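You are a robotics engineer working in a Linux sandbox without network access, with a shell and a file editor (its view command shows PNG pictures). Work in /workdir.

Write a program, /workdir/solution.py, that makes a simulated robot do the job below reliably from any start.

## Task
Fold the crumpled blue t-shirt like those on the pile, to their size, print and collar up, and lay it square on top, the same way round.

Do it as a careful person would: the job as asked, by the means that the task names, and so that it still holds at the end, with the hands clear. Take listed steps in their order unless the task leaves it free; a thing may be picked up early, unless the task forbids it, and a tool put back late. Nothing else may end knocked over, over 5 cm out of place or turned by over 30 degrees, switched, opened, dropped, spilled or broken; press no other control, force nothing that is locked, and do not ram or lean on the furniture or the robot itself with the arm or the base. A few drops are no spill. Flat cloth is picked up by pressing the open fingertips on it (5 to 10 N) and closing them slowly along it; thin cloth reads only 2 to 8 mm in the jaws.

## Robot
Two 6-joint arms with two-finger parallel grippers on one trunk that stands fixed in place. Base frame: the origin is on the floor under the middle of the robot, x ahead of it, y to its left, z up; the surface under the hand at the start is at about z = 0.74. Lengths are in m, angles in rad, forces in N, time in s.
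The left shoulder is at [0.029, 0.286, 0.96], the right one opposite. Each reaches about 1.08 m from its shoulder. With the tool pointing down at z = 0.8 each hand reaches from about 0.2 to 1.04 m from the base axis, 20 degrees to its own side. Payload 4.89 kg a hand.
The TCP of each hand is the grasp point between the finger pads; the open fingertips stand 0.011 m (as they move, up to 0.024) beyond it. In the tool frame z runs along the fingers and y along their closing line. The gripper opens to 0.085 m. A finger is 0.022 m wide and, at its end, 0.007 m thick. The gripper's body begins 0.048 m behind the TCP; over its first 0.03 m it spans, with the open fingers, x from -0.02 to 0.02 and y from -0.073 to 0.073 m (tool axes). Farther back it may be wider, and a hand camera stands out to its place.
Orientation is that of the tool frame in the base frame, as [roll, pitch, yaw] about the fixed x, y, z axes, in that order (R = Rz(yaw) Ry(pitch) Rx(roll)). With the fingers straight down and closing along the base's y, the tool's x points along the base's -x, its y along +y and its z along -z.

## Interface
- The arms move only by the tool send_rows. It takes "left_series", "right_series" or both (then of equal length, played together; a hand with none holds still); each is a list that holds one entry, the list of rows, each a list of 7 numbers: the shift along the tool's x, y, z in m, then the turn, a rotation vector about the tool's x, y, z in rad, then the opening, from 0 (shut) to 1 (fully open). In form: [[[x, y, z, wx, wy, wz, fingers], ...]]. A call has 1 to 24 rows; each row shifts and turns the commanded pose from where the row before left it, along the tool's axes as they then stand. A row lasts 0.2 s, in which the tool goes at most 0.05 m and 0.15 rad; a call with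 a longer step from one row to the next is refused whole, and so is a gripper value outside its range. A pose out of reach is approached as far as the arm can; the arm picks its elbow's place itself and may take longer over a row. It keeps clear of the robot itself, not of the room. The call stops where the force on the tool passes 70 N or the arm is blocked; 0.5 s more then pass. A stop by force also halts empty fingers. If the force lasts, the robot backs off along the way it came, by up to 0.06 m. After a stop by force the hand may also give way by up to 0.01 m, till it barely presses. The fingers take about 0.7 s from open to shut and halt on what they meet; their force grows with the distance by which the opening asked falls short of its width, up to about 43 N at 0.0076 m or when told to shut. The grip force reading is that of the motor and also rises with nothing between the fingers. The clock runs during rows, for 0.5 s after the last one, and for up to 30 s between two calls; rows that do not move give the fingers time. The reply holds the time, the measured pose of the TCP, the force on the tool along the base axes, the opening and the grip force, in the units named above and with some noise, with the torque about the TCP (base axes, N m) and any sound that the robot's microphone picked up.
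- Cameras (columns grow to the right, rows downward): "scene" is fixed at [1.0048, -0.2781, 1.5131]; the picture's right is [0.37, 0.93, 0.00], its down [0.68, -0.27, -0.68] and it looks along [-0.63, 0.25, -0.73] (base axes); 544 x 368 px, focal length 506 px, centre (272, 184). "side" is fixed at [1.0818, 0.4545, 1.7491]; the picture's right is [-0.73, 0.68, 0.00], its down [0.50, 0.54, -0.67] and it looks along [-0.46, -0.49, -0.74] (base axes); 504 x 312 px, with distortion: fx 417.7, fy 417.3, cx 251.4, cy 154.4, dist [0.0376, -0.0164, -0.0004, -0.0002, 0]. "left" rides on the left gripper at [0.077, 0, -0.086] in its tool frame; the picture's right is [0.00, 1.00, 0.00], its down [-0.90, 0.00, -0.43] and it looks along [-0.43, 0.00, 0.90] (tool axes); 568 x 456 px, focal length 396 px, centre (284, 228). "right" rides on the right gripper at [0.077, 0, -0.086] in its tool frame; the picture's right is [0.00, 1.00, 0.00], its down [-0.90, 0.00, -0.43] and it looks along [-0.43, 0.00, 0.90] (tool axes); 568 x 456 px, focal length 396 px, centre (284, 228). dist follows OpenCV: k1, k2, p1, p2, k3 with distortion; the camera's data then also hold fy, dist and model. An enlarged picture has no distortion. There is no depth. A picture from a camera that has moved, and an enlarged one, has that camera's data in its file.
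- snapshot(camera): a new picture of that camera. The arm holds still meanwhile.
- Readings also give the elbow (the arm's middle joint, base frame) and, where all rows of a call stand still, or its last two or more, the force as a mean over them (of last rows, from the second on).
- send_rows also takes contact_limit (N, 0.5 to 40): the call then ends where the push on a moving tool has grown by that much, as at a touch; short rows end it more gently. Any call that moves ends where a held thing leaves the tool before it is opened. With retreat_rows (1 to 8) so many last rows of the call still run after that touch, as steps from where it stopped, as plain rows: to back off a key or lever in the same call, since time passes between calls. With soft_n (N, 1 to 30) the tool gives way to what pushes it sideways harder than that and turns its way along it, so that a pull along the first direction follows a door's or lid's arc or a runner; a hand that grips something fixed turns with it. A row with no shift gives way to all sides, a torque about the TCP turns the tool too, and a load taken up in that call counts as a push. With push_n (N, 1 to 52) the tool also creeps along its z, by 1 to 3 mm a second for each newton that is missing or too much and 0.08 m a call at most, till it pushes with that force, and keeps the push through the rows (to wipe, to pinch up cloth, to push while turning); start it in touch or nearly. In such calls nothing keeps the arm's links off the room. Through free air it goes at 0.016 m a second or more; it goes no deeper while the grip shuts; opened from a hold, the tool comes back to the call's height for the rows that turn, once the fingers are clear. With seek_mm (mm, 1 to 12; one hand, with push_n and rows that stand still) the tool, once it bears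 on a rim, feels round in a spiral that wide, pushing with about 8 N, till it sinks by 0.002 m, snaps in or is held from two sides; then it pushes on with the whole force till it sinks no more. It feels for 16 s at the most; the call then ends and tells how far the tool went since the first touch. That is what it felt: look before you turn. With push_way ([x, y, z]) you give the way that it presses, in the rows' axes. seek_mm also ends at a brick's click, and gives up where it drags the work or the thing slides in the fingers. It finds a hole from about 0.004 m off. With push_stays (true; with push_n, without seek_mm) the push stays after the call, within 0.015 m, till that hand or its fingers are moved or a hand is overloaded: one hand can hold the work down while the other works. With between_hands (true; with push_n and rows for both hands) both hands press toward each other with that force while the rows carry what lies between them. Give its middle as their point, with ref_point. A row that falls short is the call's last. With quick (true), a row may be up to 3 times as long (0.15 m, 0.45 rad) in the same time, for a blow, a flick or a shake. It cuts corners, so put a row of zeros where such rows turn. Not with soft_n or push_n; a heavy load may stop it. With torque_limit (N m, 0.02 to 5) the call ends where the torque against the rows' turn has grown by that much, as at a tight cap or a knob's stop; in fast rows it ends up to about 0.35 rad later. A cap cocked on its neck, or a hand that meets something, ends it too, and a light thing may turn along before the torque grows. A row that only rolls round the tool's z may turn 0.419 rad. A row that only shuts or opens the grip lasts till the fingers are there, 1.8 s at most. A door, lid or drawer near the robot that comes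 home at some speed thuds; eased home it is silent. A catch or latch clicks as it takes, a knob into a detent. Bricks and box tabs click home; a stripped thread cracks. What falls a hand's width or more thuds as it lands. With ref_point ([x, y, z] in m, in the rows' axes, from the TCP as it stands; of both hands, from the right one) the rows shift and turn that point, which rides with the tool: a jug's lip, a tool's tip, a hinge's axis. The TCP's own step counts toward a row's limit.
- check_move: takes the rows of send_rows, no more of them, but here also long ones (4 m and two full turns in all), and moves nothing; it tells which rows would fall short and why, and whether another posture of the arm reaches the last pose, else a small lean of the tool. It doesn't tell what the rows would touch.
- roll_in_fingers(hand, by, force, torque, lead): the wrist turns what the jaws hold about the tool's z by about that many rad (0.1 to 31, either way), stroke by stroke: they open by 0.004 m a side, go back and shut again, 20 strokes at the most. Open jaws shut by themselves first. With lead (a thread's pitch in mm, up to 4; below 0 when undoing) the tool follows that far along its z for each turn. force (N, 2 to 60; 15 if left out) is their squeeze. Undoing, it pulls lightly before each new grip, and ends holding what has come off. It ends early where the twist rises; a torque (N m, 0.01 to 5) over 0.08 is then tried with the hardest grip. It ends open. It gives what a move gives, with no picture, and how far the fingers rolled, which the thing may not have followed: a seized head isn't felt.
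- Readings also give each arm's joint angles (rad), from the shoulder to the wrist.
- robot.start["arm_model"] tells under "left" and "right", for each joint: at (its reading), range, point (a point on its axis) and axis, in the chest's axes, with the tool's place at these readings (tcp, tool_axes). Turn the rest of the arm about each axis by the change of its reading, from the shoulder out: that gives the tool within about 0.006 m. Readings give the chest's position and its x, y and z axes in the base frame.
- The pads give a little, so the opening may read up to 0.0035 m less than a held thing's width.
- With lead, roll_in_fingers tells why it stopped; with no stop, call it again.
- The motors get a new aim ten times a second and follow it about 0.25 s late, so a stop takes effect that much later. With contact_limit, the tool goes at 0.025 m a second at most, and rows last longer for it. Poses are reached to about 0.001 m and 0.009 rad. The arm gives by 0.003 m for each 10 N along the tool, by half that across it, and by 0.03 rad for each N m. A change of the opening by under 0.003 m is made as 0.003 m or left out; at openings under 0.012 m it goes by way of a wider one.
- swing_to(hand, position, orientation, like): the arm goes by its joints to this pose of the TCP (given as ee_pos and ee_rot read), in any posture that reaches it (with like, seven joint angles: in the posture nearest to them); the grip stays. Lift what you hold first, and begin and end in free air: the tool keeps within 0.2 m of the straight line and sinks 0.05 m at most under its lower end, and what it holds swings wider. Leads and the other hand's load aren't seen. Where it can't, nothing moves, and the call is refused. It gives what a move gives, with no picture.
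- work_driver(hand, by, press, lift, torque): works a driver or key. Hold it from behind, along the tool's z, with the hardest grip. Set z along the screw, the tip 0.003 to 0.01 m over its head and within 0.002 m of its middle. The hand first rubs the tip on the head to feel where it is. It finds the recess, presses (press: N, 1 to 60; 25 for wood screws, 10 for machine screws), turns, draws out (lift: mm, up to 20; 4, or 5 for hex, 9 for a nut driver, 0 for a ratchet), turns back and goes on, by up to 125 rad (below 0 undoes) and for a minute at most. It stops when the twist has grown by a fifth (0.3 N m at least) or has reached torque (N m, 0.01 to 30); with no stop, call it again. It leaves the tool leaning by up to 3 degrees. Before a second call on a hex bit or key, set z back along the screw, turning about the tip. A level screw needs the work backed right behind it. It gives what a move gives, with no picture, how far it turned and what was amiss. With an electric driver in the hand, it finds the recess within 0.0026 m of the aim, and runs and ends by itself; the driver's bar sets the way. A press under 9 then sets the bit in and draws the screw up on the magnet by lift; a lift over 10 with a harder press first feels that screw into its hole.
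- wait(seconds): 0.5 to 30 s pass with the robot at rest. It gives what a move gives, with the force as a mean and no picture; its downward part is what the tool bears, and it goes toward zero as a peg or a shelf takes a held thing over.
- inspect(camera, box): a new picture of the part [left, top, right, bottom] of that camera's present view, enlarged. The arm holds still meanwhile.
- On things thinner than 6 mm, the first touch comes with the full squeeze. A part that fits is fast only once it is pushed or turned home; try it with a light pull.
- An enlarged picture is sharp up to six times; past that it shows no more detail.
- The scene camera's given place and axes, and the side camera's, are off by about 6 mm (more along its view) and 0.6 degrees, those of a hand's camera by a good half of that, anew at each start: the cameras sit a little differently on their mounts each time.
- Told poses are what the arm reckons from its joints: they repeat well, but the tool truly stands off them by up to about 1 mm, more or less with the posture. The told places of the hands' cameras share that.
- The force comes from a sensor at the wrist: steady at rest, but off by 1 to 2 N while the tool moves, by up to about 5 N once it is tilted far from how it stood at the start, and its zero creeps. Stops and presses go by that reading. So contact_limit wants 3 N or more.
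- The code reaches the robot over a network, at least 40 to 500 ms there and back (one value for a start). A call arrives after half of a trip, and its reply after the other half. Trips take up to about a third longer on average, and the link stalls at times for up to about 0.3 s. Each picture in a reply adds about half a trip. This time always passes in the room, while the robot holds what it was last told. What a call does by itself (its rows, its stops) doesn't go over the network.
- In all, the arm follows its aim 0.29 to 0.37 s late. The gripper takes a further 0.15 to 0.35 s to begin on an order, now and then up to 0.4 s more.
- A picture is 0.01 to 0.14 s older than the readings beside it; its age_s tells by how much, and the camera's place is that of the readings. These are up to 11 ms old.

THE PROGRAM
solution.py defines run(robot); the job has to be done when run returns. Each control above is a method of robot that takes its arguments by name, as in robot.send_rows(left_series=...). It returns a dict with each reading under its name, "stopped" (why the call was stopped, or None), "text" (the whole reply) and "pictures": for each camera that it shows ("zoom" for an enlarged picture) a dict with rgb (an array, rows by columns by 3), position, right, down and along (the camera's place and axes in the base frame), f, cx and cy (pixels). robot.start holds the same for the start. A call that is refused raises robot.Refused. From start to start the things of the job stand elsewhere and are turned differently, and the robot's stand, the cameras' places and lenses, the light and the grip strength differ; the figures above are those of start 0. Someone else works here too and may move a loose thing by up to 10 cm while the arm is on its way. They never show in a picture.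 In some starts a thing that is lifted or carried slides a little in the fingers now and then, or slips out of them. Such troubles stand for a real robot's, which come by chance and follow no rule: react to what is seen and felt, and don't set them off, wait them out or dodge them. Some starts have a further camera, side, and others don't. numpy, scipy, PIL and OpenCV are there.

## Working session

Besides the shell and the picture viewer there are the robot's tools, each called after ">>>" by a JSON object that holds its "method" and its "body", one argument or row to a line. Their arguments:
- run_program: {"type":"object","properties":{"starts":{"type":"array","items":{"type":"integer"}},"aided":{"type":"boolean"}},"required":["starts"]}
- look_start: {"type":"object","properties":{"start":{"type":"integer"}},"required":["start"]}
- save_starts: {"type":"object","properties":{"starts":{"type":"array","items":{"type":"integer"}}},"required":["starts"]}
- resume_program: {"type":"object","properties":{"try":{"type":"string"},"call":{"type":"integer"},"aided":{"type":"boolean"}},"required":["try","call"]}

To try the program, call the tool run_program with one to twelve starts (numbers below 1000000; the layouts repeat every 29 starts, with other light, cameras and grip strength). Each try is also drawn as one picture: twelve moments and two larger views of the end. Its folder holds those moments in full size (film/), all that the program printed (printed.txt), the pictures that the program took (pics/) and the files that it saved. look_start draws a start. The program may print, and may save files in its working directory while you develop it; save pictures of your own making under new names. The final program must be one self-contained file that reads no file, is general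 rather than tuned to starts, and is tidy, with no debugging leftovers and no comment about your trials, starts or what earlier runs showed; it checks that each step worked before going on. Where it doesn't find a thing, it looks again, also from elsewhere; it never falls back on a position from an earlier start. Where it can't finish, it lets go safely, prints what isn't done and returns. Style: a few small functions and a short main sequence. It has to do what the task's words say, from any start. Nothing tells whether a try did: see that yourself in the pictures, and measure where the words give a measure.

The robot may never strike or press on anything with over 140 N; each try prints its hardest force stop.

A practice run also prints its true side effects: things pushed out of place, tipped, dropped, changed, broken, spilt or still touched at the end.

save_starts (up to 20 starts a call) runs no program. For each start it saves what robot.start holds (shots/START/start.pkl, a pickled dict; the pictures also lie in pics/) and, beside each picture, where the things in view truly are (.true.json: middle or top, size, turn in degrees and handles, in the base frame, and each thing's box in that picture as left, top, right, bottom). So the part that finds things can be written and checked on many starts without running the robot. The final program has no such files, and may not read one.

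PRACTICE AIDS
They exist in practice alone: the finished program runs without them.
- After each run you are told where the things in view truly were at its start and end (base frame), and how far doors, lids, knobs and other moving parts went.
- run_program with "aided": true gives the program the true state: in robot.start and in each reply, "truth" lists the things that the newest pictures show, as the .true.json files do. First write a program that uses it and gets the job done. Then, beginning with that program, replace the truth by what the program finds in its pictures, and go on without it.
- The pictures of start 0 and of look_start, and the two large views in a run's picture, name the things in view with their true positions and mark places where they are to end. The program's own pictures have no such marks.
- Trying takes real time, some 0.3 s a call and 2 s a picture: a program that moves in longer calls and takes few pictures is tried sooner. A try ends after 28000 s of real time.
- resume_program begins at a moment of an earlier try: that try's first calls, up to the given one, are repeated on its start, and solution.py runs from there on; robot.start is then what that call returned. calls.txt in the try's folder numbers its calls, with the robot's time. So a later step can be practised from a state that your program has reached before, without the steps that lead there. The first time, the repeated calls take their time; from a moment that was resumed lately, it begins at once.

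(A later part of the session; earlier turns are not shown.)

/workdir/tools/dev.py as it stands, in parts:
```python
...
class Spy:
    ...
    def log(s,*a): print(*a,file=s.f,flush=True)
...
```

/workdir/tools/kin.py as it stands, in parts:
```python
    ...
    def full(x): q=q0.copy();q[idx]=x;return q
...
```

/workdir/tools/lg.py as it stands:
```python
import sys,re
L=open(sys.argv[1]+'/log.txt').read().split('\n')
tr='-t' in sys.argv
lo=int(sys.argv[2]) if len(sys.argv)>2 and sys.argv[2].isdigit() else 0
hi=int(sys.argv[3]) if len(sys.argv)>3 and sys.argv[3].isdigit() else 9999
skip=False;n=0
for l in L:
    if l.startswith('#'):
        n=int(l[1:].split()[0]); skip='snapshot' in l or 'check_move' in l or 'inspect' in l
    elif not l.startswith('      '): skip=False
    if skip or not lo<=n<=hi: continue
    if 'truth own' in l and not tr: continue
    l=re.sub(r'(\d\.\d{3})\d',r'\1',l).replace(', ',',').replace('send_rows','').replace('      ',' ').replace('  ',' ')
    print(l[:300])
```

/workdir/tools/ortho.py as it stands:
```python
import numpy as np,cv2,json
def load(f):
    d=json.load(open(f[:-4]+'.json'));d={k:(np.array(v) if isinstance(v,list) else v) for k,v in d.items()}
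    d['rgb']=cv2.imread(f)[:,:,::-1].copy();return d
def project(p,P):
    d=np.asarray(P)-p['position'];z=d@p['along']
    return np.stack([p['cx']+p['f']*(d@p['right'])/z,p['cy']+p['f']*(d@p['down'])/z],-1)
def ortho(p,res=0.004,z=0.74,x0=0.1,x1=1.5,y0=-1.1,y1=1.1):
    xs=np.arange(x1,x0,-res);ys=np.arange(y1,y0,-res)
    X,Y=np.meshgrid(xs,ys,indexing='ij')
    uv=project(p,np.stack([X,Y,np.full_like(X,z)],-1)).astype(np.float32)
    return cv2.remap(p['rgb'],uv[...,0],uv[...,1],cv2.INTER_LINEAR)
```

```bash
cd /workdir; python tools/lg.py runs/010_start16 | head -40; cat > src/main.py <<'E'
"""Fold the crumpled t-shirt like those on the pile and lay it on top of them."""
from collections import namedtuple

import cv2
import numpy as np
from scipy.spatial.transform import Rotation

HANDS = ("left", "right")
SIDE = {"left": 1, "right": -1}
TABLE = 0.74
OPEN = 0.085    # the fingers' widest gap
TIP = 0.024     # from the TCP to the shut fingertips
CELL = 0.002    # of the maps seen from above
GRID = np.stack(np.meshgrid(np.arange(0.1, 1.4, CELL), np.arange(-1.1, 1.1, CELL), indexing="ij"), -1)

# Half the outline of a flat t-shirt about its middle: toward the hem, toward the side.
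HALF_SHIRT = np.array([(-0.23, 0.06), (-0.19, 0.15), (-0.13, 0.26), (-0.045, 0.215),
                       (-0.05, 0.172), (0.09, 0.172), (0.23, 0.172)])
SHIRT = np.vstack([HALF_SHIRT, HALF_SHIRT[::-1] * (1, -1)])

Aim = namedtuple("Aim", "xy z yaw gap", defaults=(None, None))
View = namedtuple("View", "cloth logo table")
Pile = namedtuple("Pile", "frame length width top logo")


class Setback(Exception):
    """A step did not work."""


def require(condition, trouble):
    if not condition:
        raise Setback(trouble)


def norm(vector):
    return np.linalg.norm(vector, axis=-1)


class Frame:
    """An origin on the table with an axis u, and v to the left of it."""

    def __init__(self, origin, axis):
        self.origin, self.u = np.asarray(origin, float), axis / norm(axis)
        self.v = np.array([-self.u[1], self.u[0]])
        self.yaw = np.arctan2(self.u[1], self.u[0])

    def at(self, along, across):
        return self.origin + np.multiply.outer(along, self.u) + np.multiply.outer(across, self.v)

    def local(self, points):
        return (points - self.origin) @ self.u, (points - self.origin) @ self.v


# ---------------------------------------------------------------- moving

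class Arms:
    """Moves the fingertips of both hands; a tool points down and leans outward only to reach."""

    def __init__(self, robot):
        self.robot, self.state = robot, robot.start
        chest = np.array(robot.start["chest position"])
        self.shoulder = {h: chest + robot.start["arm_model"][h]["point"][0] for h in HANDS}
        self.gap = {h: OPEN for h in HANDS}

    def reach(self, hand, xy):
        return norm(xy - self.shoulder[hand][:2])

    def pose(self, hand):
        return np.array(self.state[hand + "_ee_pos"]), Rotation.from_euler("xyz", self.state[hand + "_ee_rot"])

    def place(self, hand):
        """Where the fingertips are."""
        position, turn = self.pose(hand)
        fingers = turn.apply([0, 0, 1])
        tip = position + TIP * fingers - [0, 0, 0.011 * norm(fingers[:2])]
        _, _, z, w = (turn * Rotation.from_rotvec([0, np.pi, 0])).as_quat()
        return Aim(tip[:2], tip[2], 2 * np.arctan(z / w), self.gap[hand])

    def holds(self, hand):
        return self.gap[hand] == 0 and self.state[hand + "_finger_gap"] > 0.001

    def tool_pose(self, hand, xy, z, yaw):
        """The pose that puts the fingertips there, with the least lean that the arm needs for it."""
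        out = (xy - self.shoulder[hand][:2]) / self.reach(hand, xy)
        lean = np.linspace(0, 1.1, 221)
        wrist = np.hypot(np.sqrt(max(self.reach(hand, xy) ** 2 - 0.127 ** 2, 0)) - 0.267 * np.sin(lean) - 0.1 * np.cos(lean),
                         z - self.shoulder[hand][2] + 0.267 * np.cos(lean) - 0.1 * np.sin(lean))
        lean = lean[np.argmin(np.maximum(wrist, 0.8))]
        turn = Rotation.from_rotvec([lean * out[1], -lean * out[0], 0]) * Rotation.from_euler("yz", [np.pi, yaw])
        return np.array([*xy, z + 0.011 * np.sin(lean)]) - turn.apply([0, 0, TIP]), turn

    def path(self, hands, stops, speed):
        """Poses and gaps of the hands, about a row apart, on straight lines through the stops."""
        here = {h: np.hstack(self.place(h)) for h in hands}
        path = [{h: (*self.pose(h), self.gap[h]) for h in hands}]
        for stop in stops:
            there = dict(here)
            for h, (xy, z, yaw, gap) in stop.items():
                out = xy - self.shoulder[h][:2]
                there[h] = np.array([*xy, z, np.arctan2(out[1], out[0]) if yaw is None else yaw,
                                     here[h][4] if gap is None else gap])
            count = max(max(norm(there[h][:3] - here[h][:3]) / (0.2 * speed), abs(there[h][3] - here[h][3]) / 0.13)
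                        for h in hands)
            for share in np.linspace(0, 1, int(count) + 2)[1:]:
                between = {h: here[h] + share * (there[h] - here[h]) for h in hands}
                path.append({h: (*self.tool_pose(h, p[:2], p[2], p[3]), p[4]) for h, p in between.items()})
            here = there
        return path

    def move(self, *stops, speed=0.22, rest=0):
        """Goes through the stops (hand: Aim), then stands still for so many rows."""
        hands = [h for h in HANDS if any(h in stop for stop in stops)]
        held = [h for h in hands if self.holds(h)]
        path = self.path(hands, stops, speed)
        rows = [row for a, b in zip(path, path[1:] + path[-1:] * rest) for row in rows_between(a, b)]
        rows += rows[-1:] * (rest - 1)
        for first in range(0, len(rows), 24):
            part = rows[first:first + 24]
            self.send({h: [row[h][0] for row in part] for h in hands})
            for h in hands:
                require(h not in held or self.holds(h), f"the cloth slipped out of the {h} hand")
                require(norm(self.pose(h)[0] - part[-1][h][1]) < 0.025, f"the {h} hand fell short")

    def grip(self, hands, gap, rest=0, **options):
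        self.send({h: [[0] * 6 + [self.gap[h] / OPEN]] * rest + [[0] * 6 + [gap / OPEN]] for h in hands}, **options)

    def send(self, rows, **options):
        try:
            self.state = self.robot.send_rows(**{h + "_series": [r] for h, r in rows.items()}, **options)
        except self.robot.Refused as refusal:
            raise Setback(str(refusal))
        self.gap.update({h: r[-1][6] * OPEN for h, r in rows.items()})
        require(not self.state["stopped"], self.state["stopped"])

    def travel(self, *stops):
        """As move, but low hands first go straight up."""
        low = {h: self.place(h) for h in stops[0] if self.place(h).z < TABLE + 0.09}
        rise = [{h: p._replace(z=p.z + 0.08) for h, p in low.items()}] if low else []
        self.move(*rise, *stops)


def rows_between(start, end):
    """Rows (hand: the row and the position it leads to) that keep within a row's limits."""
    shift = {h: end[h][0] - start[h][0] for h in start}
    turn = {h: (start[h][1].inv() * end[h][1]).as_rotvec() for h in start}
    count = 1 + int(max(max(norm(shift[h]) / 0.0495, norm(turn[h]) / 0.148) for h in start))
    for i in range(count):
        row = {}
        for h, (position, rotation, _) in start.items():
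            axes = rotation * Rotation.from_rotvec(turn[h] * i / count)
            numbers = [*axes.inv().apply(shift[h] / count), *turn[h] / count, np.clip(end[h][2] / OPEN, 0, 1)]
            row[h] = [float(n) for n in numbers], position + shift[h] * (i + 1) / count
        yield row
E
cat > tools/build.py <<'E'
import sys,re
src=open('/workdir/src/main.py').read()
if 'final' in sys.argv:
    src=''.join(l for l in src.splitlines(True) if '#dev' not in l)
else:
    src+='\n'+open('/workdir/tools/dev.py').read()
    for f in sys.argv[1:]: src+='\n'+open(f).read()
open('/workdir/solution.py','w').write(src)
compile(src,'solution.py','exec')
E
cat > src/x_check.py <<'E'
def run(robot):
    f=open('log.txt','a')
    arms=Arms(robot)
    arms.move({'left':Aim(np.array([0.5,0.25]),1.0),'right':Aim(np.array([0.5,-0.2]),1.0)},rest=2)
    print(arms.state['text'],list(arms.state),file=f)
    print(arms.place('left'),arms.place('right'),file=f)
    def check(*stops):
        rows={}
        for h in HANDS:
            p,R=arms.pose(h); rows[h]=[]
            for s in stops:
                xy,z=s[h]; o=xy-arms.shoulder[h][:2]
                q,Q=arms.tool_pose(h,xy,z,np.arctan2(o[1],o[0]))
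                rows[h].append([float(v) for v in (*R.inv().apply(q-p),*(R.inv()*Q).as_rotvec(),0.4)]);p,R=q,Q
        try: r=robot.check_move(**{h+'_series':[rows[h]] for h in HANDS})['text']
        except robot.Refused as e: r='REFUSED '+str(e)
        return r.replace('\n',' / ')[:330]
    for c in ((0.53,0.0),(0.53,0.1),(0.57,0.17),(0.61,0.18),(0.67,0.0),(0.67,0.13),(0.66,0.27),(0.76,0.0),(0.76,0.15)):
        F=Frame(c,np.array([1.,0]))
        for k in (1,-1):
            for a,b in (HANDS,HANDS[::-1]):
                hem=[(F.at(0.21,k*0.155),0.82),(F.at(0.21,k*0.155),0.745),(F.at(0.21,k*0.105),0.8),(F.at(0.21,k*0.055),0.755)]
                sl=[(F.at(-0.11,k*0.24),0.82),(F.at(-0.11,k*0.24),0.745),(F.at(-0.11,k*0.105),0.86),(F.at(-0.11,-k*0.03),0.755)]
                rho=max(arms.reach(a,p) for p,z in hem),max(arms.reach(b,p) for p,z in sl)
                if max(rho)<1.065: print(c,k,'hem',a,np.round(rho,2),check(*[{a:p,b:q} for p,q in zip(hem,sl)]),file=f)
        print(c,'half',check(*[{h:(F.at(s,SIDE[h]*0.083),z) for h in HANDS} for s,z in((0.21,0.82),(0.21,0.745),(0,0.93),(-0.21,0.76))]),file=f)
    f.close()
E
python tools/build.py src/x_check.py
```

```text
#1 t=93.7 real=2/2 [12]  L [0.699,0.399,0.998] F[0.7,-0.3,-0.4] gap 0.085 0.1 | R [0.449,0.099,0.948] F[0.2,0.0,0.3] gap 0.085 0.0
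#2 t=96.0 real=3/4 [8]  L [0.837,0.264,0.773] F[0.0,-1.3,-0.5] gap 0.040 0.0 | R [0.480,0.305,0.773] F[-0.5,0.0,0.4] gap 0.040 0.1
#3 t=98.5 real=10/14 [4] {'push_n': 7} L [0.838,0.264,0.766] F[1.0,-1.2,6.6] gap 0.002 25.8 | R [0.480,0.305,0.767] F[-1.4,-1.7,8.1] gap 0.003 26.0
#6 t=102.5 real=17/33 [16]  L [0.837,0.155,0.771] F[0.5,-0.4,0.0] gap 0.002 25.7 | R [0.480,0.114,0.772] F[0.3,-0.1,1.8] gap 0.003 25.8
#9 t=103.9 real=6/41 [1]  L [0.837,0.155,0.771] F[0.7,-0.5,-0.5] gap 0.029 0.1 | R [0.480,0.115,0.772] F[-0.8,-0.2,1.2] gap 0.030 0.0
#10 t=105.2 real=5/46 [3]  L [0.838,0.155,0.872] F[0.6,0.0,0.1] gap 0.029 0.1 | R [0.480,0.114,0.871] F[-0.3,-0.1,0.6] gap 0.030 0.1
#11 t=107.8 real=2/48 [10]  L [0.579,0.139,1.199] F[0.6,-1.4,-1.8] gap 0.085 0.1 | R [0.448,-0.300,1.049] F[-0.8,0.0,-0.3] gap 0.030 0.0
#13 t=110.1 real=1/50 [7]  L [0.748,0.098,0.948] F[1.1,0.3,-0.3] gap 0.085 0.0 | R [0.450,-0.200,0.949] F[-0.3,-0.5,0.3] gap 0.030 0.1
#14 t=112.2 real=3/52 [7]  L [0.838,-0.047,0.771] F[0.9,-0.3,-0.1] gap 0.040 0.1 | R [0.495,-0.118,0.772] F[-0.6,-0.7,0.5] gap 0.040 0.1
#15 t=114.7 real=12/65 [4] {'push_n': 7} L [0.840,-0.047,0.767] F[-0.1,0.9,7.9] gap 0.002 25.7 | R [0.495,-0.117,0.766] F[-0.8,0.8,7.1] gap 0.002 25.9
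#16 t=118.5 real=21/85 [16]  L [0.837,0.076,0.774] F[0.8,-1.1,1.3] gap 0.002 25.8 | R [0.493,0.145,0.776] F[-0.4,-0.5,1.0] gap 0.001 26.1
#19 t=120.1 real=7/95 [1]  L [0.837,0.076,0.774] F[0.7,-0.9,0.4] gap 0.030 0.0 | R [0.493,0.145,0.776] F[-0.4,-0.3,0.6] gap 0.030 0.0
#20 t=121.4 real=5/99 [3]  L [0.837,0.076,0.874] F[1.6,-0.3,-0.1] gap 0.030 0.0 | R [0.493,0.144,0.876] F[-0.5,0.2,-0.2] gap 0.030 0.0
#21 t=124.1 real=2/101 [10]  L [0.579,0.140,1.199] F[0.0,-0.4,-0.4] gap 0.085 0.1 | R [0.452,-0.3,1.048] F[-0.8,0.0,-0.2] gap 0.030 0.1
```

>>> {"method": "run_program", "body": {
  "starts": [16],
  "aided": true
}}

```text
start 16: the program ran to its end; ended at 4 s after 40 calls; force stops 0; side effects: none; picture: runs/017_start16/film.png
truly, at the start (base frame, m): blue t-shirt middle [0.464, -0.023, 0.766], its own corners (two of the hem, then the upper outer ends) [[0.415, -0.056, 0.746], [0.431, -0.005, 0.742], [0.48, -0.054, 0.741], [0.434, 0.12, 0.747]], the middle of its top edge [0.496, 0.023, 0.742], 20% lying open; folded blue t-shirt middle [0.53, -0.34, 0.771], turned -92.0 degrees; folded blue t-shirt middle [0.527, -0.351, 0.75], turned -95.0 degrees
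truly, at the end (base frame, m): blue t-shirt middle [0.464, -0.023, 0.766], its own corners (two of the hem, then the upper outer ends) [[0.415, -0.056, 0.746], [0.431, -0.005, 0.742], [0.48, -0.054, 0.741], [0.434, 0.12, 0.747]], the middle of its top edge [0.496, 0.023, 0.742], 20% lying open; folded blue t-shirt middle [0.53, -0.34, 0.771], turned -92.0 degrees; folded blue t-shirt middle [0.527, -0.351, 0.75], turned -95.0 degrees
```

```bash
cd /workdir; cat runs/017_start16/log.txt | cut -c1-400
```

```text
t: 2.1
left_ee_pos: [0.5002, 0.2502, 1.0241]
left_ee_rot: [3.138, 0.0, 2.774]
left_contact_force: [1.3, -1.3, 0.4]
left_mean force: [0.75, -0.79, 0.09]
left_ft_torque: [0.19, 0.2, 0.02]
left_finger_gap: 0.0853
left_grip_force: 0.1
left_joint angles: [0.082, -0.051, 0.0, 1.929, 1.88, 1.574, -0.286]
left_elbow: [0.038, 0.4151, 1.3839]
right_ee_pos: [0.5001, -0.1997, 1.024]
right_ee_rot: [-3.138, 0.0, -2.679]
right_contact_force: [0.1, 0.4, 0.3]
right_mean force: [-0.37, 0.51, 0.06]
right_ft_torque: [-0.05, 0.01, 0.0]
right_finger_gap: 0.0853
right_grip_force: 0.1
right_joint angles: [0.19, 0.0, 0.0, 1.878, 1.88, 1.574, -0.272]
right_elbow: [0.0592, -0.413, 1.3851]
left joints allow a turn about the tool's z of: [2.618, -3.316]
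right joints allow a turn about the tool's z of: [3.316, -2.793]
chest position: [0.0001, 0.0, 0.96]
chest axes: [[1.0, 0.0, 0.0], [0.0, 1.0, 0.0], [0.0, 0.0, 1.0]] ['stopped', 'text', 't', 'left_ee_pos', 'left_ee_rot', 'left_contact_force', 'left_mean force', 'left_ft_torque', 'left_finger_gap', 'left_grip_force', 'left_joint angles', 'left_elbow', 'right_ee_pos', 'right_ee_rot', 'right_contact_force', 'right_mean force', 'right_ft_torque', 'right_finger_gap', 'right_grip_force', 'right_joint an
Aim(xy=array([0.50023099, 0.25028046]), z=np.float64(1.0000606357812767), yaw=np.float64(-0.3675926535897932), gap=0.085) Aim(xy=array([ 0.50013848, -0.19977716]), z=np.float64(0.9999606357812767), yaw=np.float64(0.4625926535897934), gap=0.085)
(0.53, 0.0) 1 hem left [0.77 0.75] every row is in reach
(0.53, 0.0) 1 hem right [0.89 0.58] every row is in reach
(0.53, 0.0) -1 hem left [0.89 0.58] every row is in reach
(0.53, 0.0) -1 hem right [0.77 0.75] every row is in reach
(0.53, 0.0) half every row is in reach
(0.53, 0.1) 1 hem left [0.73 0.84] every row is in reach
(0.53, 0.1) 1 hem right [0.96 0.5 ] every row is in reach
(0.53, 0.1) -1 hem left [0.83 0.66] every row is in reach
(0.53, 0.1) -1 hem right [0.82 0.67] every row is in reach
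(0.53, 0.1) half every row is in reach
(0.57, 0.17) 1 hem left [0.75 0.92] every row is in reach
(0.57, 0.17) 1 hem right [1.04 0.49] every row is in reach
(0.57, 0.17) -1 hem left [0.83 0.74] every row is in reach
(0.57, 0.17) -1 hem right [0.9  0.63] every row is in reach
(0.57, 0.17) half every row is in reach
(0.61, 0.18) 1 hem left [0.78 0.95] every row is in reach
(0.61, 0.18) -1 hem left [0.86 0.77] every row is in reach
(0.61, 0.18) -1 hem right [0.94 0.65] every row is in reach
(0.61, 0.18) half every row is in reach
(0.67, 0.0) 1 hem left [0.9  0.83] every row is in reach
(0.67, 0.0) 1 hem right [1.   0.67] every row is in reach
(0.67, 0.0) -1 hem left [1.   0.67] every row is in reach
(0.67, 0.0) -1 hem right [0.9  0.83] every row is in reach
(0.67, 0.0) half every row is in reach
(0.67, 0.13) 1 hem left [0.85 0.93] every row is in reach
(0.67, 0.13) -1 hem left [0.93 0.77] every row is in reach
(0.67, 0.13) -1 hem right [0.96 0.73] every row is in reach
(0.67, 0.13) half every row is in reach
(0.66, 0.27) 1 hem left [0.82 1.05] right hand would fall short: row 3 (row 3: the arm would meet the other arm; short by 0.009 m and 0.035 rad; no clear posture reaches the last pose from here; it does with the tool turned by [0.157, 0.209, 0.0] rad about the base axes)
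(0.66, 0.27) -1 hem left [0.87 0.87] every row is in reach
(0.66, 0.27) -1 hem right [1.03 0.63] every row is in reach
(0.66, 0.27) half every row is in reach
(0.76, 0.0) 1 hem left [0.98 0.89] every row is in reach
(0.76, 0.0) -1 hem right [0.98 0.89] every row is in reach
(0.76, 0.0) half every row is in reach
(0.76, 0.15) 1 hem left [0.93 1.  ] left hand would fall short: row 1 (row 1: the arm would meet the other arm; short by 0.006 m and 0.0 rad; another posture of the arm reaches the last pose) / right hand would fall short: row 3 (row 3: the arm would meet the other arm; short by 0.141 m and 0.314 rad; another posture of the arm reaches the last pose)
(0.76, 0.15) -1 hem left [1.   0.84] every row is in reach
(0.76, 0.15) -1 hem right [1.05 0.78] every row is in reach
(0.76, 0.15) half every row is in reach
```

```bash
cd /workdir; cat >> src/main.py <<'E'


# ---------------------------------------------------------------- seeing

def see(picture, height=TABLE + 0.004):
    """Maps of what the picture shows, taken to lie at that height. Colours count against the table's."""
    rgb = cv2.GaussianBlur(picture["rgb"].astype(np.float32), (0, 0), 0.8) + 4
    lit = rgb.max(2) > 40
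    warmth = np.log(rgb[..., 0] / rgb[..., 2])
    warmth -= np.percentile(warmth[lit & (warmth < 0.75)], 85)
    ray = np.dstack([GRID, np.full(GRID.shape[:2], height)]) - picture["position"]
    depth = np.maximum(ray @ picture["along"], 1e-3)
    column = (picture["cx"] + picture["f"] * (ray @ picture["right"]) / depth).astype(np.float32)
    row = (picture["cy"] + picture["f"] * (ray @ picture["down"]) / depth).astype(np.float32)
    warmth = cv2.remap(np.where(lit, warmth, np.minimum(warmth, -0.3)), column, row, cv2.INTER_LINEAR, borderValue=-0.3)
    DEV['ortho'] = cv2.remap(picture["rgb"], column, row, cv2.INTER_LINEAR)  #dev
    logo = morph(warmth > 0.4, cv2.MORPH_CLOSE, 0.012)
    cloth = morph(morph(warmth < -0.55, cv2.MORPH_OPEN, 0.002) | logo, cv2.MORPH_CLOSE, 0.006)
    return View(cloth, logo, morph(abs(warmth) < 0.11, cv2.MORPH_OPEN, 0.02))


def morph(mask, operation, radius):
    size = 2 * round(radius / CELL) + 1
    return cv2.morphologyEx(mask.astype(np.uint8), operation, cv2.getStructuringElement(cv2.MORPH_ELLIPSE, (size, size))) > 0


def outlines(mask):
    """The outlines of a map's patches, largest first."""
    found, _ = cv2.findContours(mask.astype(np.uint8), cv2.RETR_EXTERNAL, cv2.CHAIN_APPROX_NONE)
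    return sorted((GRID[c[:, 0, 1], c[:, 0, 0]] for c in found), key=area, reverse=True)


def area(outline):
    return cv2.contourArea(outline.astype(np.float32))


def cells(points):
    return np.round((points - GRID[0, 0]) / CELL).astype(np.int32)


def filled(outline):
    return cv2.fillPoly(np.zeros(GRID.shape[:2], np.uint8), [cells(outline)[:, ::-1]], 1) > 0


def box(points, toward):
    """The least rectangle round the points: its frame, with u as near that direction as may be, length and width."""
    middle, _, angle = cv2.minAreaRect(points.astype(np.float32))
    angles = np.radians(angle + 90 * np.arange(4))
    axes = np.column_stack([np.cos(angles), np.sin(angles)])
    frame = Frame(middle, axes[np.argmax(axes @ toward)])
    return frame, *np.ptp(frame.local(points), axis=1)


def covered(pile, margin):
    along, across = pile.frame.local(GRID)
    return (abs(along) < pile.length / 2 + margin) & (abs(across) < pile.width / 2 + margin)


def find_packets(view, top):
    """Folded shirts in view. The logo lies nearer the fold than the collar, so u points to the collar."""
    patches = outlines(morph(filled_all(view.cloth), cv2.MORPH_OPEN, 0.04))
    for logo in outlines(view.logo):
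        middle, radius = cv2.minEnclosingCircle(logo.astype(np.float32))
        if radius < 0.03 or area(logo) < 0.65 * np.pi * radius ** 2:
            continue
        middle = GRID[filled(logo)].mean(0)
        for patch in patches:
            frame, length, width = box(patch, GRID[filled(patch)].mean(0) - middle)
            if filled(patch)[tuple(cells(middle))] and max(length, width) < 0.33 and area(patch) > 0.75 * length * width:
                yield Pile(frame, length, width, top, middle)


def filled_all(mask):
    return np.any([filled(outline) for outline in outlines(mask)[:4]] + [mask], axis=0)
E
cat >> tools/dev.py <<'E'
DEV={'n':0,'log':None}
def note(*a):
    with open('log.txt','a') as f: print('>>',*[np.round(x,3).tolist() if isinstance(x,(float,np.floating,np.ndarray,tuple,list)) else x for x in a],file=f)
def show(name,mid,lines=(),points=(),half=0.36):
    im=np.clip(DEV['ortho']*1.3,0,255).astype(np.uint8);k=1 if half>0.4 else 2
    im=cv2.resize(im,None,fx=k,fy=k,interpolation=cv2.INTER_CUBIC)
    px=lambda p:np.round(((np.asarray(p)-GRID[0,0])/CELL+0.5)*k-0.5).astype(np.int32)[...,::-1]
    for l,c in zip(lines,[(255,0,0),(0,200,0),(255,255,0),(255,0,255)]*3): cv2.polylines(im,[np.ascontiguousarray(px(l))],True,c,1)
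    for p in points: cv2.circle(im,tuple(int(v) for v in px(p)),4,(255,255,255),1)
    c,r=px(mid);h=int(half/CELL*k);im=np.pad(im,((h,h),(h,h),(0,0)))[r:r+2*h,c:c+2*h][::-1,::-1]
    DEV['n']+=1;cv2.imwrite('d%02d_%s.png'%(DEV['n'],name),im[:,:,::-1])
def corners_of(F,l,w): return F.at(np.array([1,1,-1,-1])*l/2,np.array([1,-1,-1,1])*w/2)
E
cat > tools/t2.py <<'E'
import sys,glob,pickle,time;sys.path.insert(0,'tools')
from ortho import load
exec(open('src/main.py').read());exec(open('tools/dev.py').read())
T=pickle.load(open('tools/tables.pkl','rb'))
for s in range(29):
    d=glob.glob(f'runs/01[56]_start{s}') or glob.glob(f'runs/005_start{s}')
    for f in [f for f in sorted(glob.glob(d[0]+'/pics/*.png')) if '000_' not in f][:2]:
        t=time.time();v=see(load(f),0.78)
        for p in find_packets(v,0.78): print(s,f[-9:],np.round(p.frame.origin-T[s]['pile'],3),round(np.degrees(p.frame.yaw-T[s]['yaw']),1),'%.3f %.3f'%(p.length,p.width),np.round(Frame(T[s]['pile'],np.array([np.cos(T[s]['yaw']),np.sin(T[s]['yaw'])])).local(p.logo),3),'%.2f'%(time.time()-t))
E
python tools/t2.py
```

```text
0 right.png [-0.    -0.004] 1.3 0.211 0.204 [-0.044  0.006] 0.16
1 right.png [-0.003 -0.021] -0.0 0.207 0.209 [-0.042 -0.007] 0.16
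2 right.png [-0.009 -0.003] -3.0 0.208 0.206 [-0.053  0.005] 0.16
3 right.png [ 0.003 -0.004] 0.6 0.212 0.206 [-0.043  0.004] 0.12
4 right.png [-0.    -0.002] -2.4 0.210 0.209 [-0.043  0.006] 0.09
5 right.png [ 0.002 -0.006] 0.5 0.209 0.211 [-0.04   0.008] 0.10
6 right.png [-0.007 -0.006] -2.6 0.206 0.209 [-0.047  0.003] 0.09
7 right.png [-0.002  0.004] -1.1 0.206 0.202 [-0.043  0.009] 0.10
8 right.png [-0.01  -0.011] -1.3 0.206 0.208 [-0.048 -0.003] 0.12
9 right.png [-0.008 -0.001] -1.4 0.208 0.202 [-0.052  0.006] 0.14
10 right.png [-0.003  0.004] -2.0 0.211 0.206 [-0.044  0.011] 0.09
11 right.png [ 0.004 -0.004] 1.5 0.213 0.207 [-0.04   0.007] 0.10
12 right.png [-0.005 -0.004] -2.5 0.211 0.209 [-0.05   0.005] 0.10
13 right.png [ 0.002 -0.008] -1.4 0.210 0.206 [-0.04  0.  ] 0.09
14 _left.png [0.006 0.01 ] -0.6 0.209 0.209 [-0.036  0.007] 0.09
14 right.png [-0.006 -0.011] -0.6 0.207 0.208 [-0.053  0.001] 0.09
15 right.png [-0.005 -0.012] 0.4 0.213 0.210 [-0.045 -0.   ] 0.09
16 right.png [ 0.002 -0.001] -0.9 0.212 0.206 [-0.043  0.008] 0.09
17 right.png [ 0.006 -0.001] -0.4 0.217 0.205 [-0.041  0.002] 0.09
18 right.png [-0.007 -0.003] -1.9 0.208 0.211 [-0.051  0.005] 0.09
19 right.png [0.003 0.002] -1.1 0.209 0.202 [-0.041  0.007] 0.10
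20 right.png [ 0.001 -0.009] 1.0 0.212 0.204 [-0.043  0.002] 0.10
21 right.png [ 0.004 -0.   ] -1.0 0.214 0.204 [-0.041  0.008] 0.16
22 _left.png [0.007 0.01 ] 6.4 0.213 0.179 [-0.044  0.007] 0.16
22 right.png [-0.004 -0.012] -2.0 0.211 0.217 [-0.043  0.003] 0.17
23 right.png [-0.003  0.001] -1.5 0.209 0.204 [-0.046  0.005] 0.18
24 right.png [ 0.002 -0.003] 2.0 0.216 0.208 [-0.044  0.007] 0.16
25 right.png [ 0.006 -0.003] -1.9 0.214 0.207 [-0.04   0.004] 0.17
26 right.png [-0.001 -0.001] -1.4 0.207 0.206 [-0.044  0.007] 0.16
27 right.png [0.002 0.006] -1.6 0.211 0.206 [-0.04   0.008] 0.12
28 right.png [ 0.004 -0.01 ] -2.3 0.209 0.209 [-0.042 -0.   ] 0.09
```

```bash
cd /workdir; python - <<'E'
s=open('src/main.py').read()
a=s.index('def see(');b=s.index('def morph(')
s=s[:a]+'''def see(picture, height=TABLE + 0.004):
    """Maps of what the picture shows, taken to lie at that height. Colours count against the table's."""
    rgb = cv2.GaussianBlur(picture["rgb"].astype(np.float32), (0, 0), 0.8) + 4
    warmth = np.log(rgb[..., 0] / rgb[..., 2])
    warmth -= np.percentile(warmth[(rgb.max(2) > 40) & (warmth < 0.75)], 85)
    light = rgb[..., 2] / np.median(rgb[..., 2][abs(warmth) < 0.05])
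    ray = np.dstack([GRID, np.full(GRID.shape[:2], height)]) - picture["position"]
    depth = np.maximum(ray @ picture["along"], 1e-3)
    column = (picture["cx"] + picture["f"] * (ray @ picture["right"]) / depth).astype(np.float32)
    row = (picture["cy"] + picture["f"] * (ray @ picture["down"]) / depth).astype(np.float32)
    warmth, light = (cv2.remap(image, column, row, cv2.INTER_LINEAR) for image in (warmth, light))
    DEV['ortho'] = cv2.remap(picture["rgb"], column, row, cv2.INTER_LINEAR)  #dev
    blue = morph((warmth < -0.55) & (light > 0.2), cv2.MORPH_OPEN, 0.002)
    white = (warmth < -0.2) & (light > 0.85) & morph(blue, cv2.MORPH_DILATE, 0.016)
    logo = morph((warmth > 0.4) & (light > 0.1), cv2.MORPH_CLOSE, 0.012)
    table = morph((abs(warmth) < 0.11) & (light > 0.4), cv2.MORPH_OPEN, 0.02)
    return View(morph(blue | white | logo, cv2.MORPH_CLOSE, 0.004), logo, table)


'''+s[b:]
open('src/main.py','w').write(s)
E
python tools/t2.py
```

```text
0 right.png [-0.011 -0.002] -0.6 0.231 0.206 [-0.044  0.006] 0.10
1 right.png [-0.016 -0.014] -2.8 0.236 0.214 [-0.042 -0.007] 0.10
2 right.png [-0.017 -0.003] -3.0 0.228 0.206 [-0.053  0.005] 0.10
3 right.png [-0.008 -0.01 ] 0.6 0.240 0.206 [-0.043  0.004] 0.10
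4 right.png [-0.011  0.001] -2.4 0.237 0.209 [-0.043  0.006] 0.10
5 right.png [-0.007  0.001] -1.4 0.235 0.215 [-0.04   0.008] 0.10
6 right.png [-0.018  0.002] -2.6 0.238 0.213 [-0.047  0.003] 0.10
7 right.png [-0.012 -0.001] -2.4 0.233 0.206 [-0.043  0.009] 0.10
8 right.png [-0.02  -0.005] -2.6 0.232 0.208 [-0.048 -0.003] 0.10
9 right.png [-0.017 -0.008] -1.4 0.236 0.206 [-0.052  0.006] 0.10
10 right.png [-0.014 -0.002] -2.1 0.237 0.207 [-0.044  0.011] 0.10
11 right.png [-0.007  0.001] -2.4 0.236 0.210 [-0.04   0.007] 0.10
12 right.png [-0.014 -0.005] -2.5 0.232 0.209 [-0.05   0.005] 0.10
13 right.png [-0.007 -0.005] -1.4 0.233 0.206 [-0.04  0.  ] 0.10
14 _left.png [-0.002  0.005] -0.6 0.227 0.213 [-0.036  0.007] 0.11
14 right.png [-0.019 -0.014] -2.9 0.234 0.211 [-0.053  0.001] 0.10
15 right.png [-0.012 -0.005] -2.2 0.231 0.214 [-0.045 -0.   ] 0.10
16 right.png [-0.007 -0.001] -1.0 0.232 0.206 [-0.043  0.008] 0.10
17 right.png [-0.    -0.006] -0.4 0.232 0.208 [-0.041  0.002] 0.10
18 right.png [-0.017 -0.003] -2.1 0.232 0.210 [-0.051  0.005] 0.10
19 right.png [-0.008  0.003] -0.3 0.233 0.204 [-0.041  0.007] 0.10
20 right.png [-0.01  -0.008] 1.0 0.238 0.206 [-0.043  0.002] 0.10
21 right.png [-0.004 -0.   ] -1.0 0.230 0.204 [-0.041  0.008] 0.12
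22 _left.png [-0.007  0.015] 6.4 0.250 0.183 [-0.044  0.007] 0.10
22 right.png [-0.01  -0.006] -0.7 0.231 0.219 [-0.043  0.003] 0.10
23 right.png [-0.014 -0.003] -1.5 0.237 0.207 [-0.046  0.005] 0.10
24 right.png [-0.008 -0.003] 2.0 0.240 0.208 [-0.044  0.007] 0.10
25 right.png [ 0.001 -0.002] -3.7 0.225 0.209 [-0.04   0.004] 0.12
26 right.png [-0.012  0.004] -3.9 0.234 0.208 [-0.044  0.007] 0.10
27 right.png [-0.006  0.002] -1.6 0.235 0.209 [-0.04   0.008] 0.10
28 right.png [-0.008 -0.011] -2.3 0.231 0.209 [-0.042 -0.   ] 0.10
```

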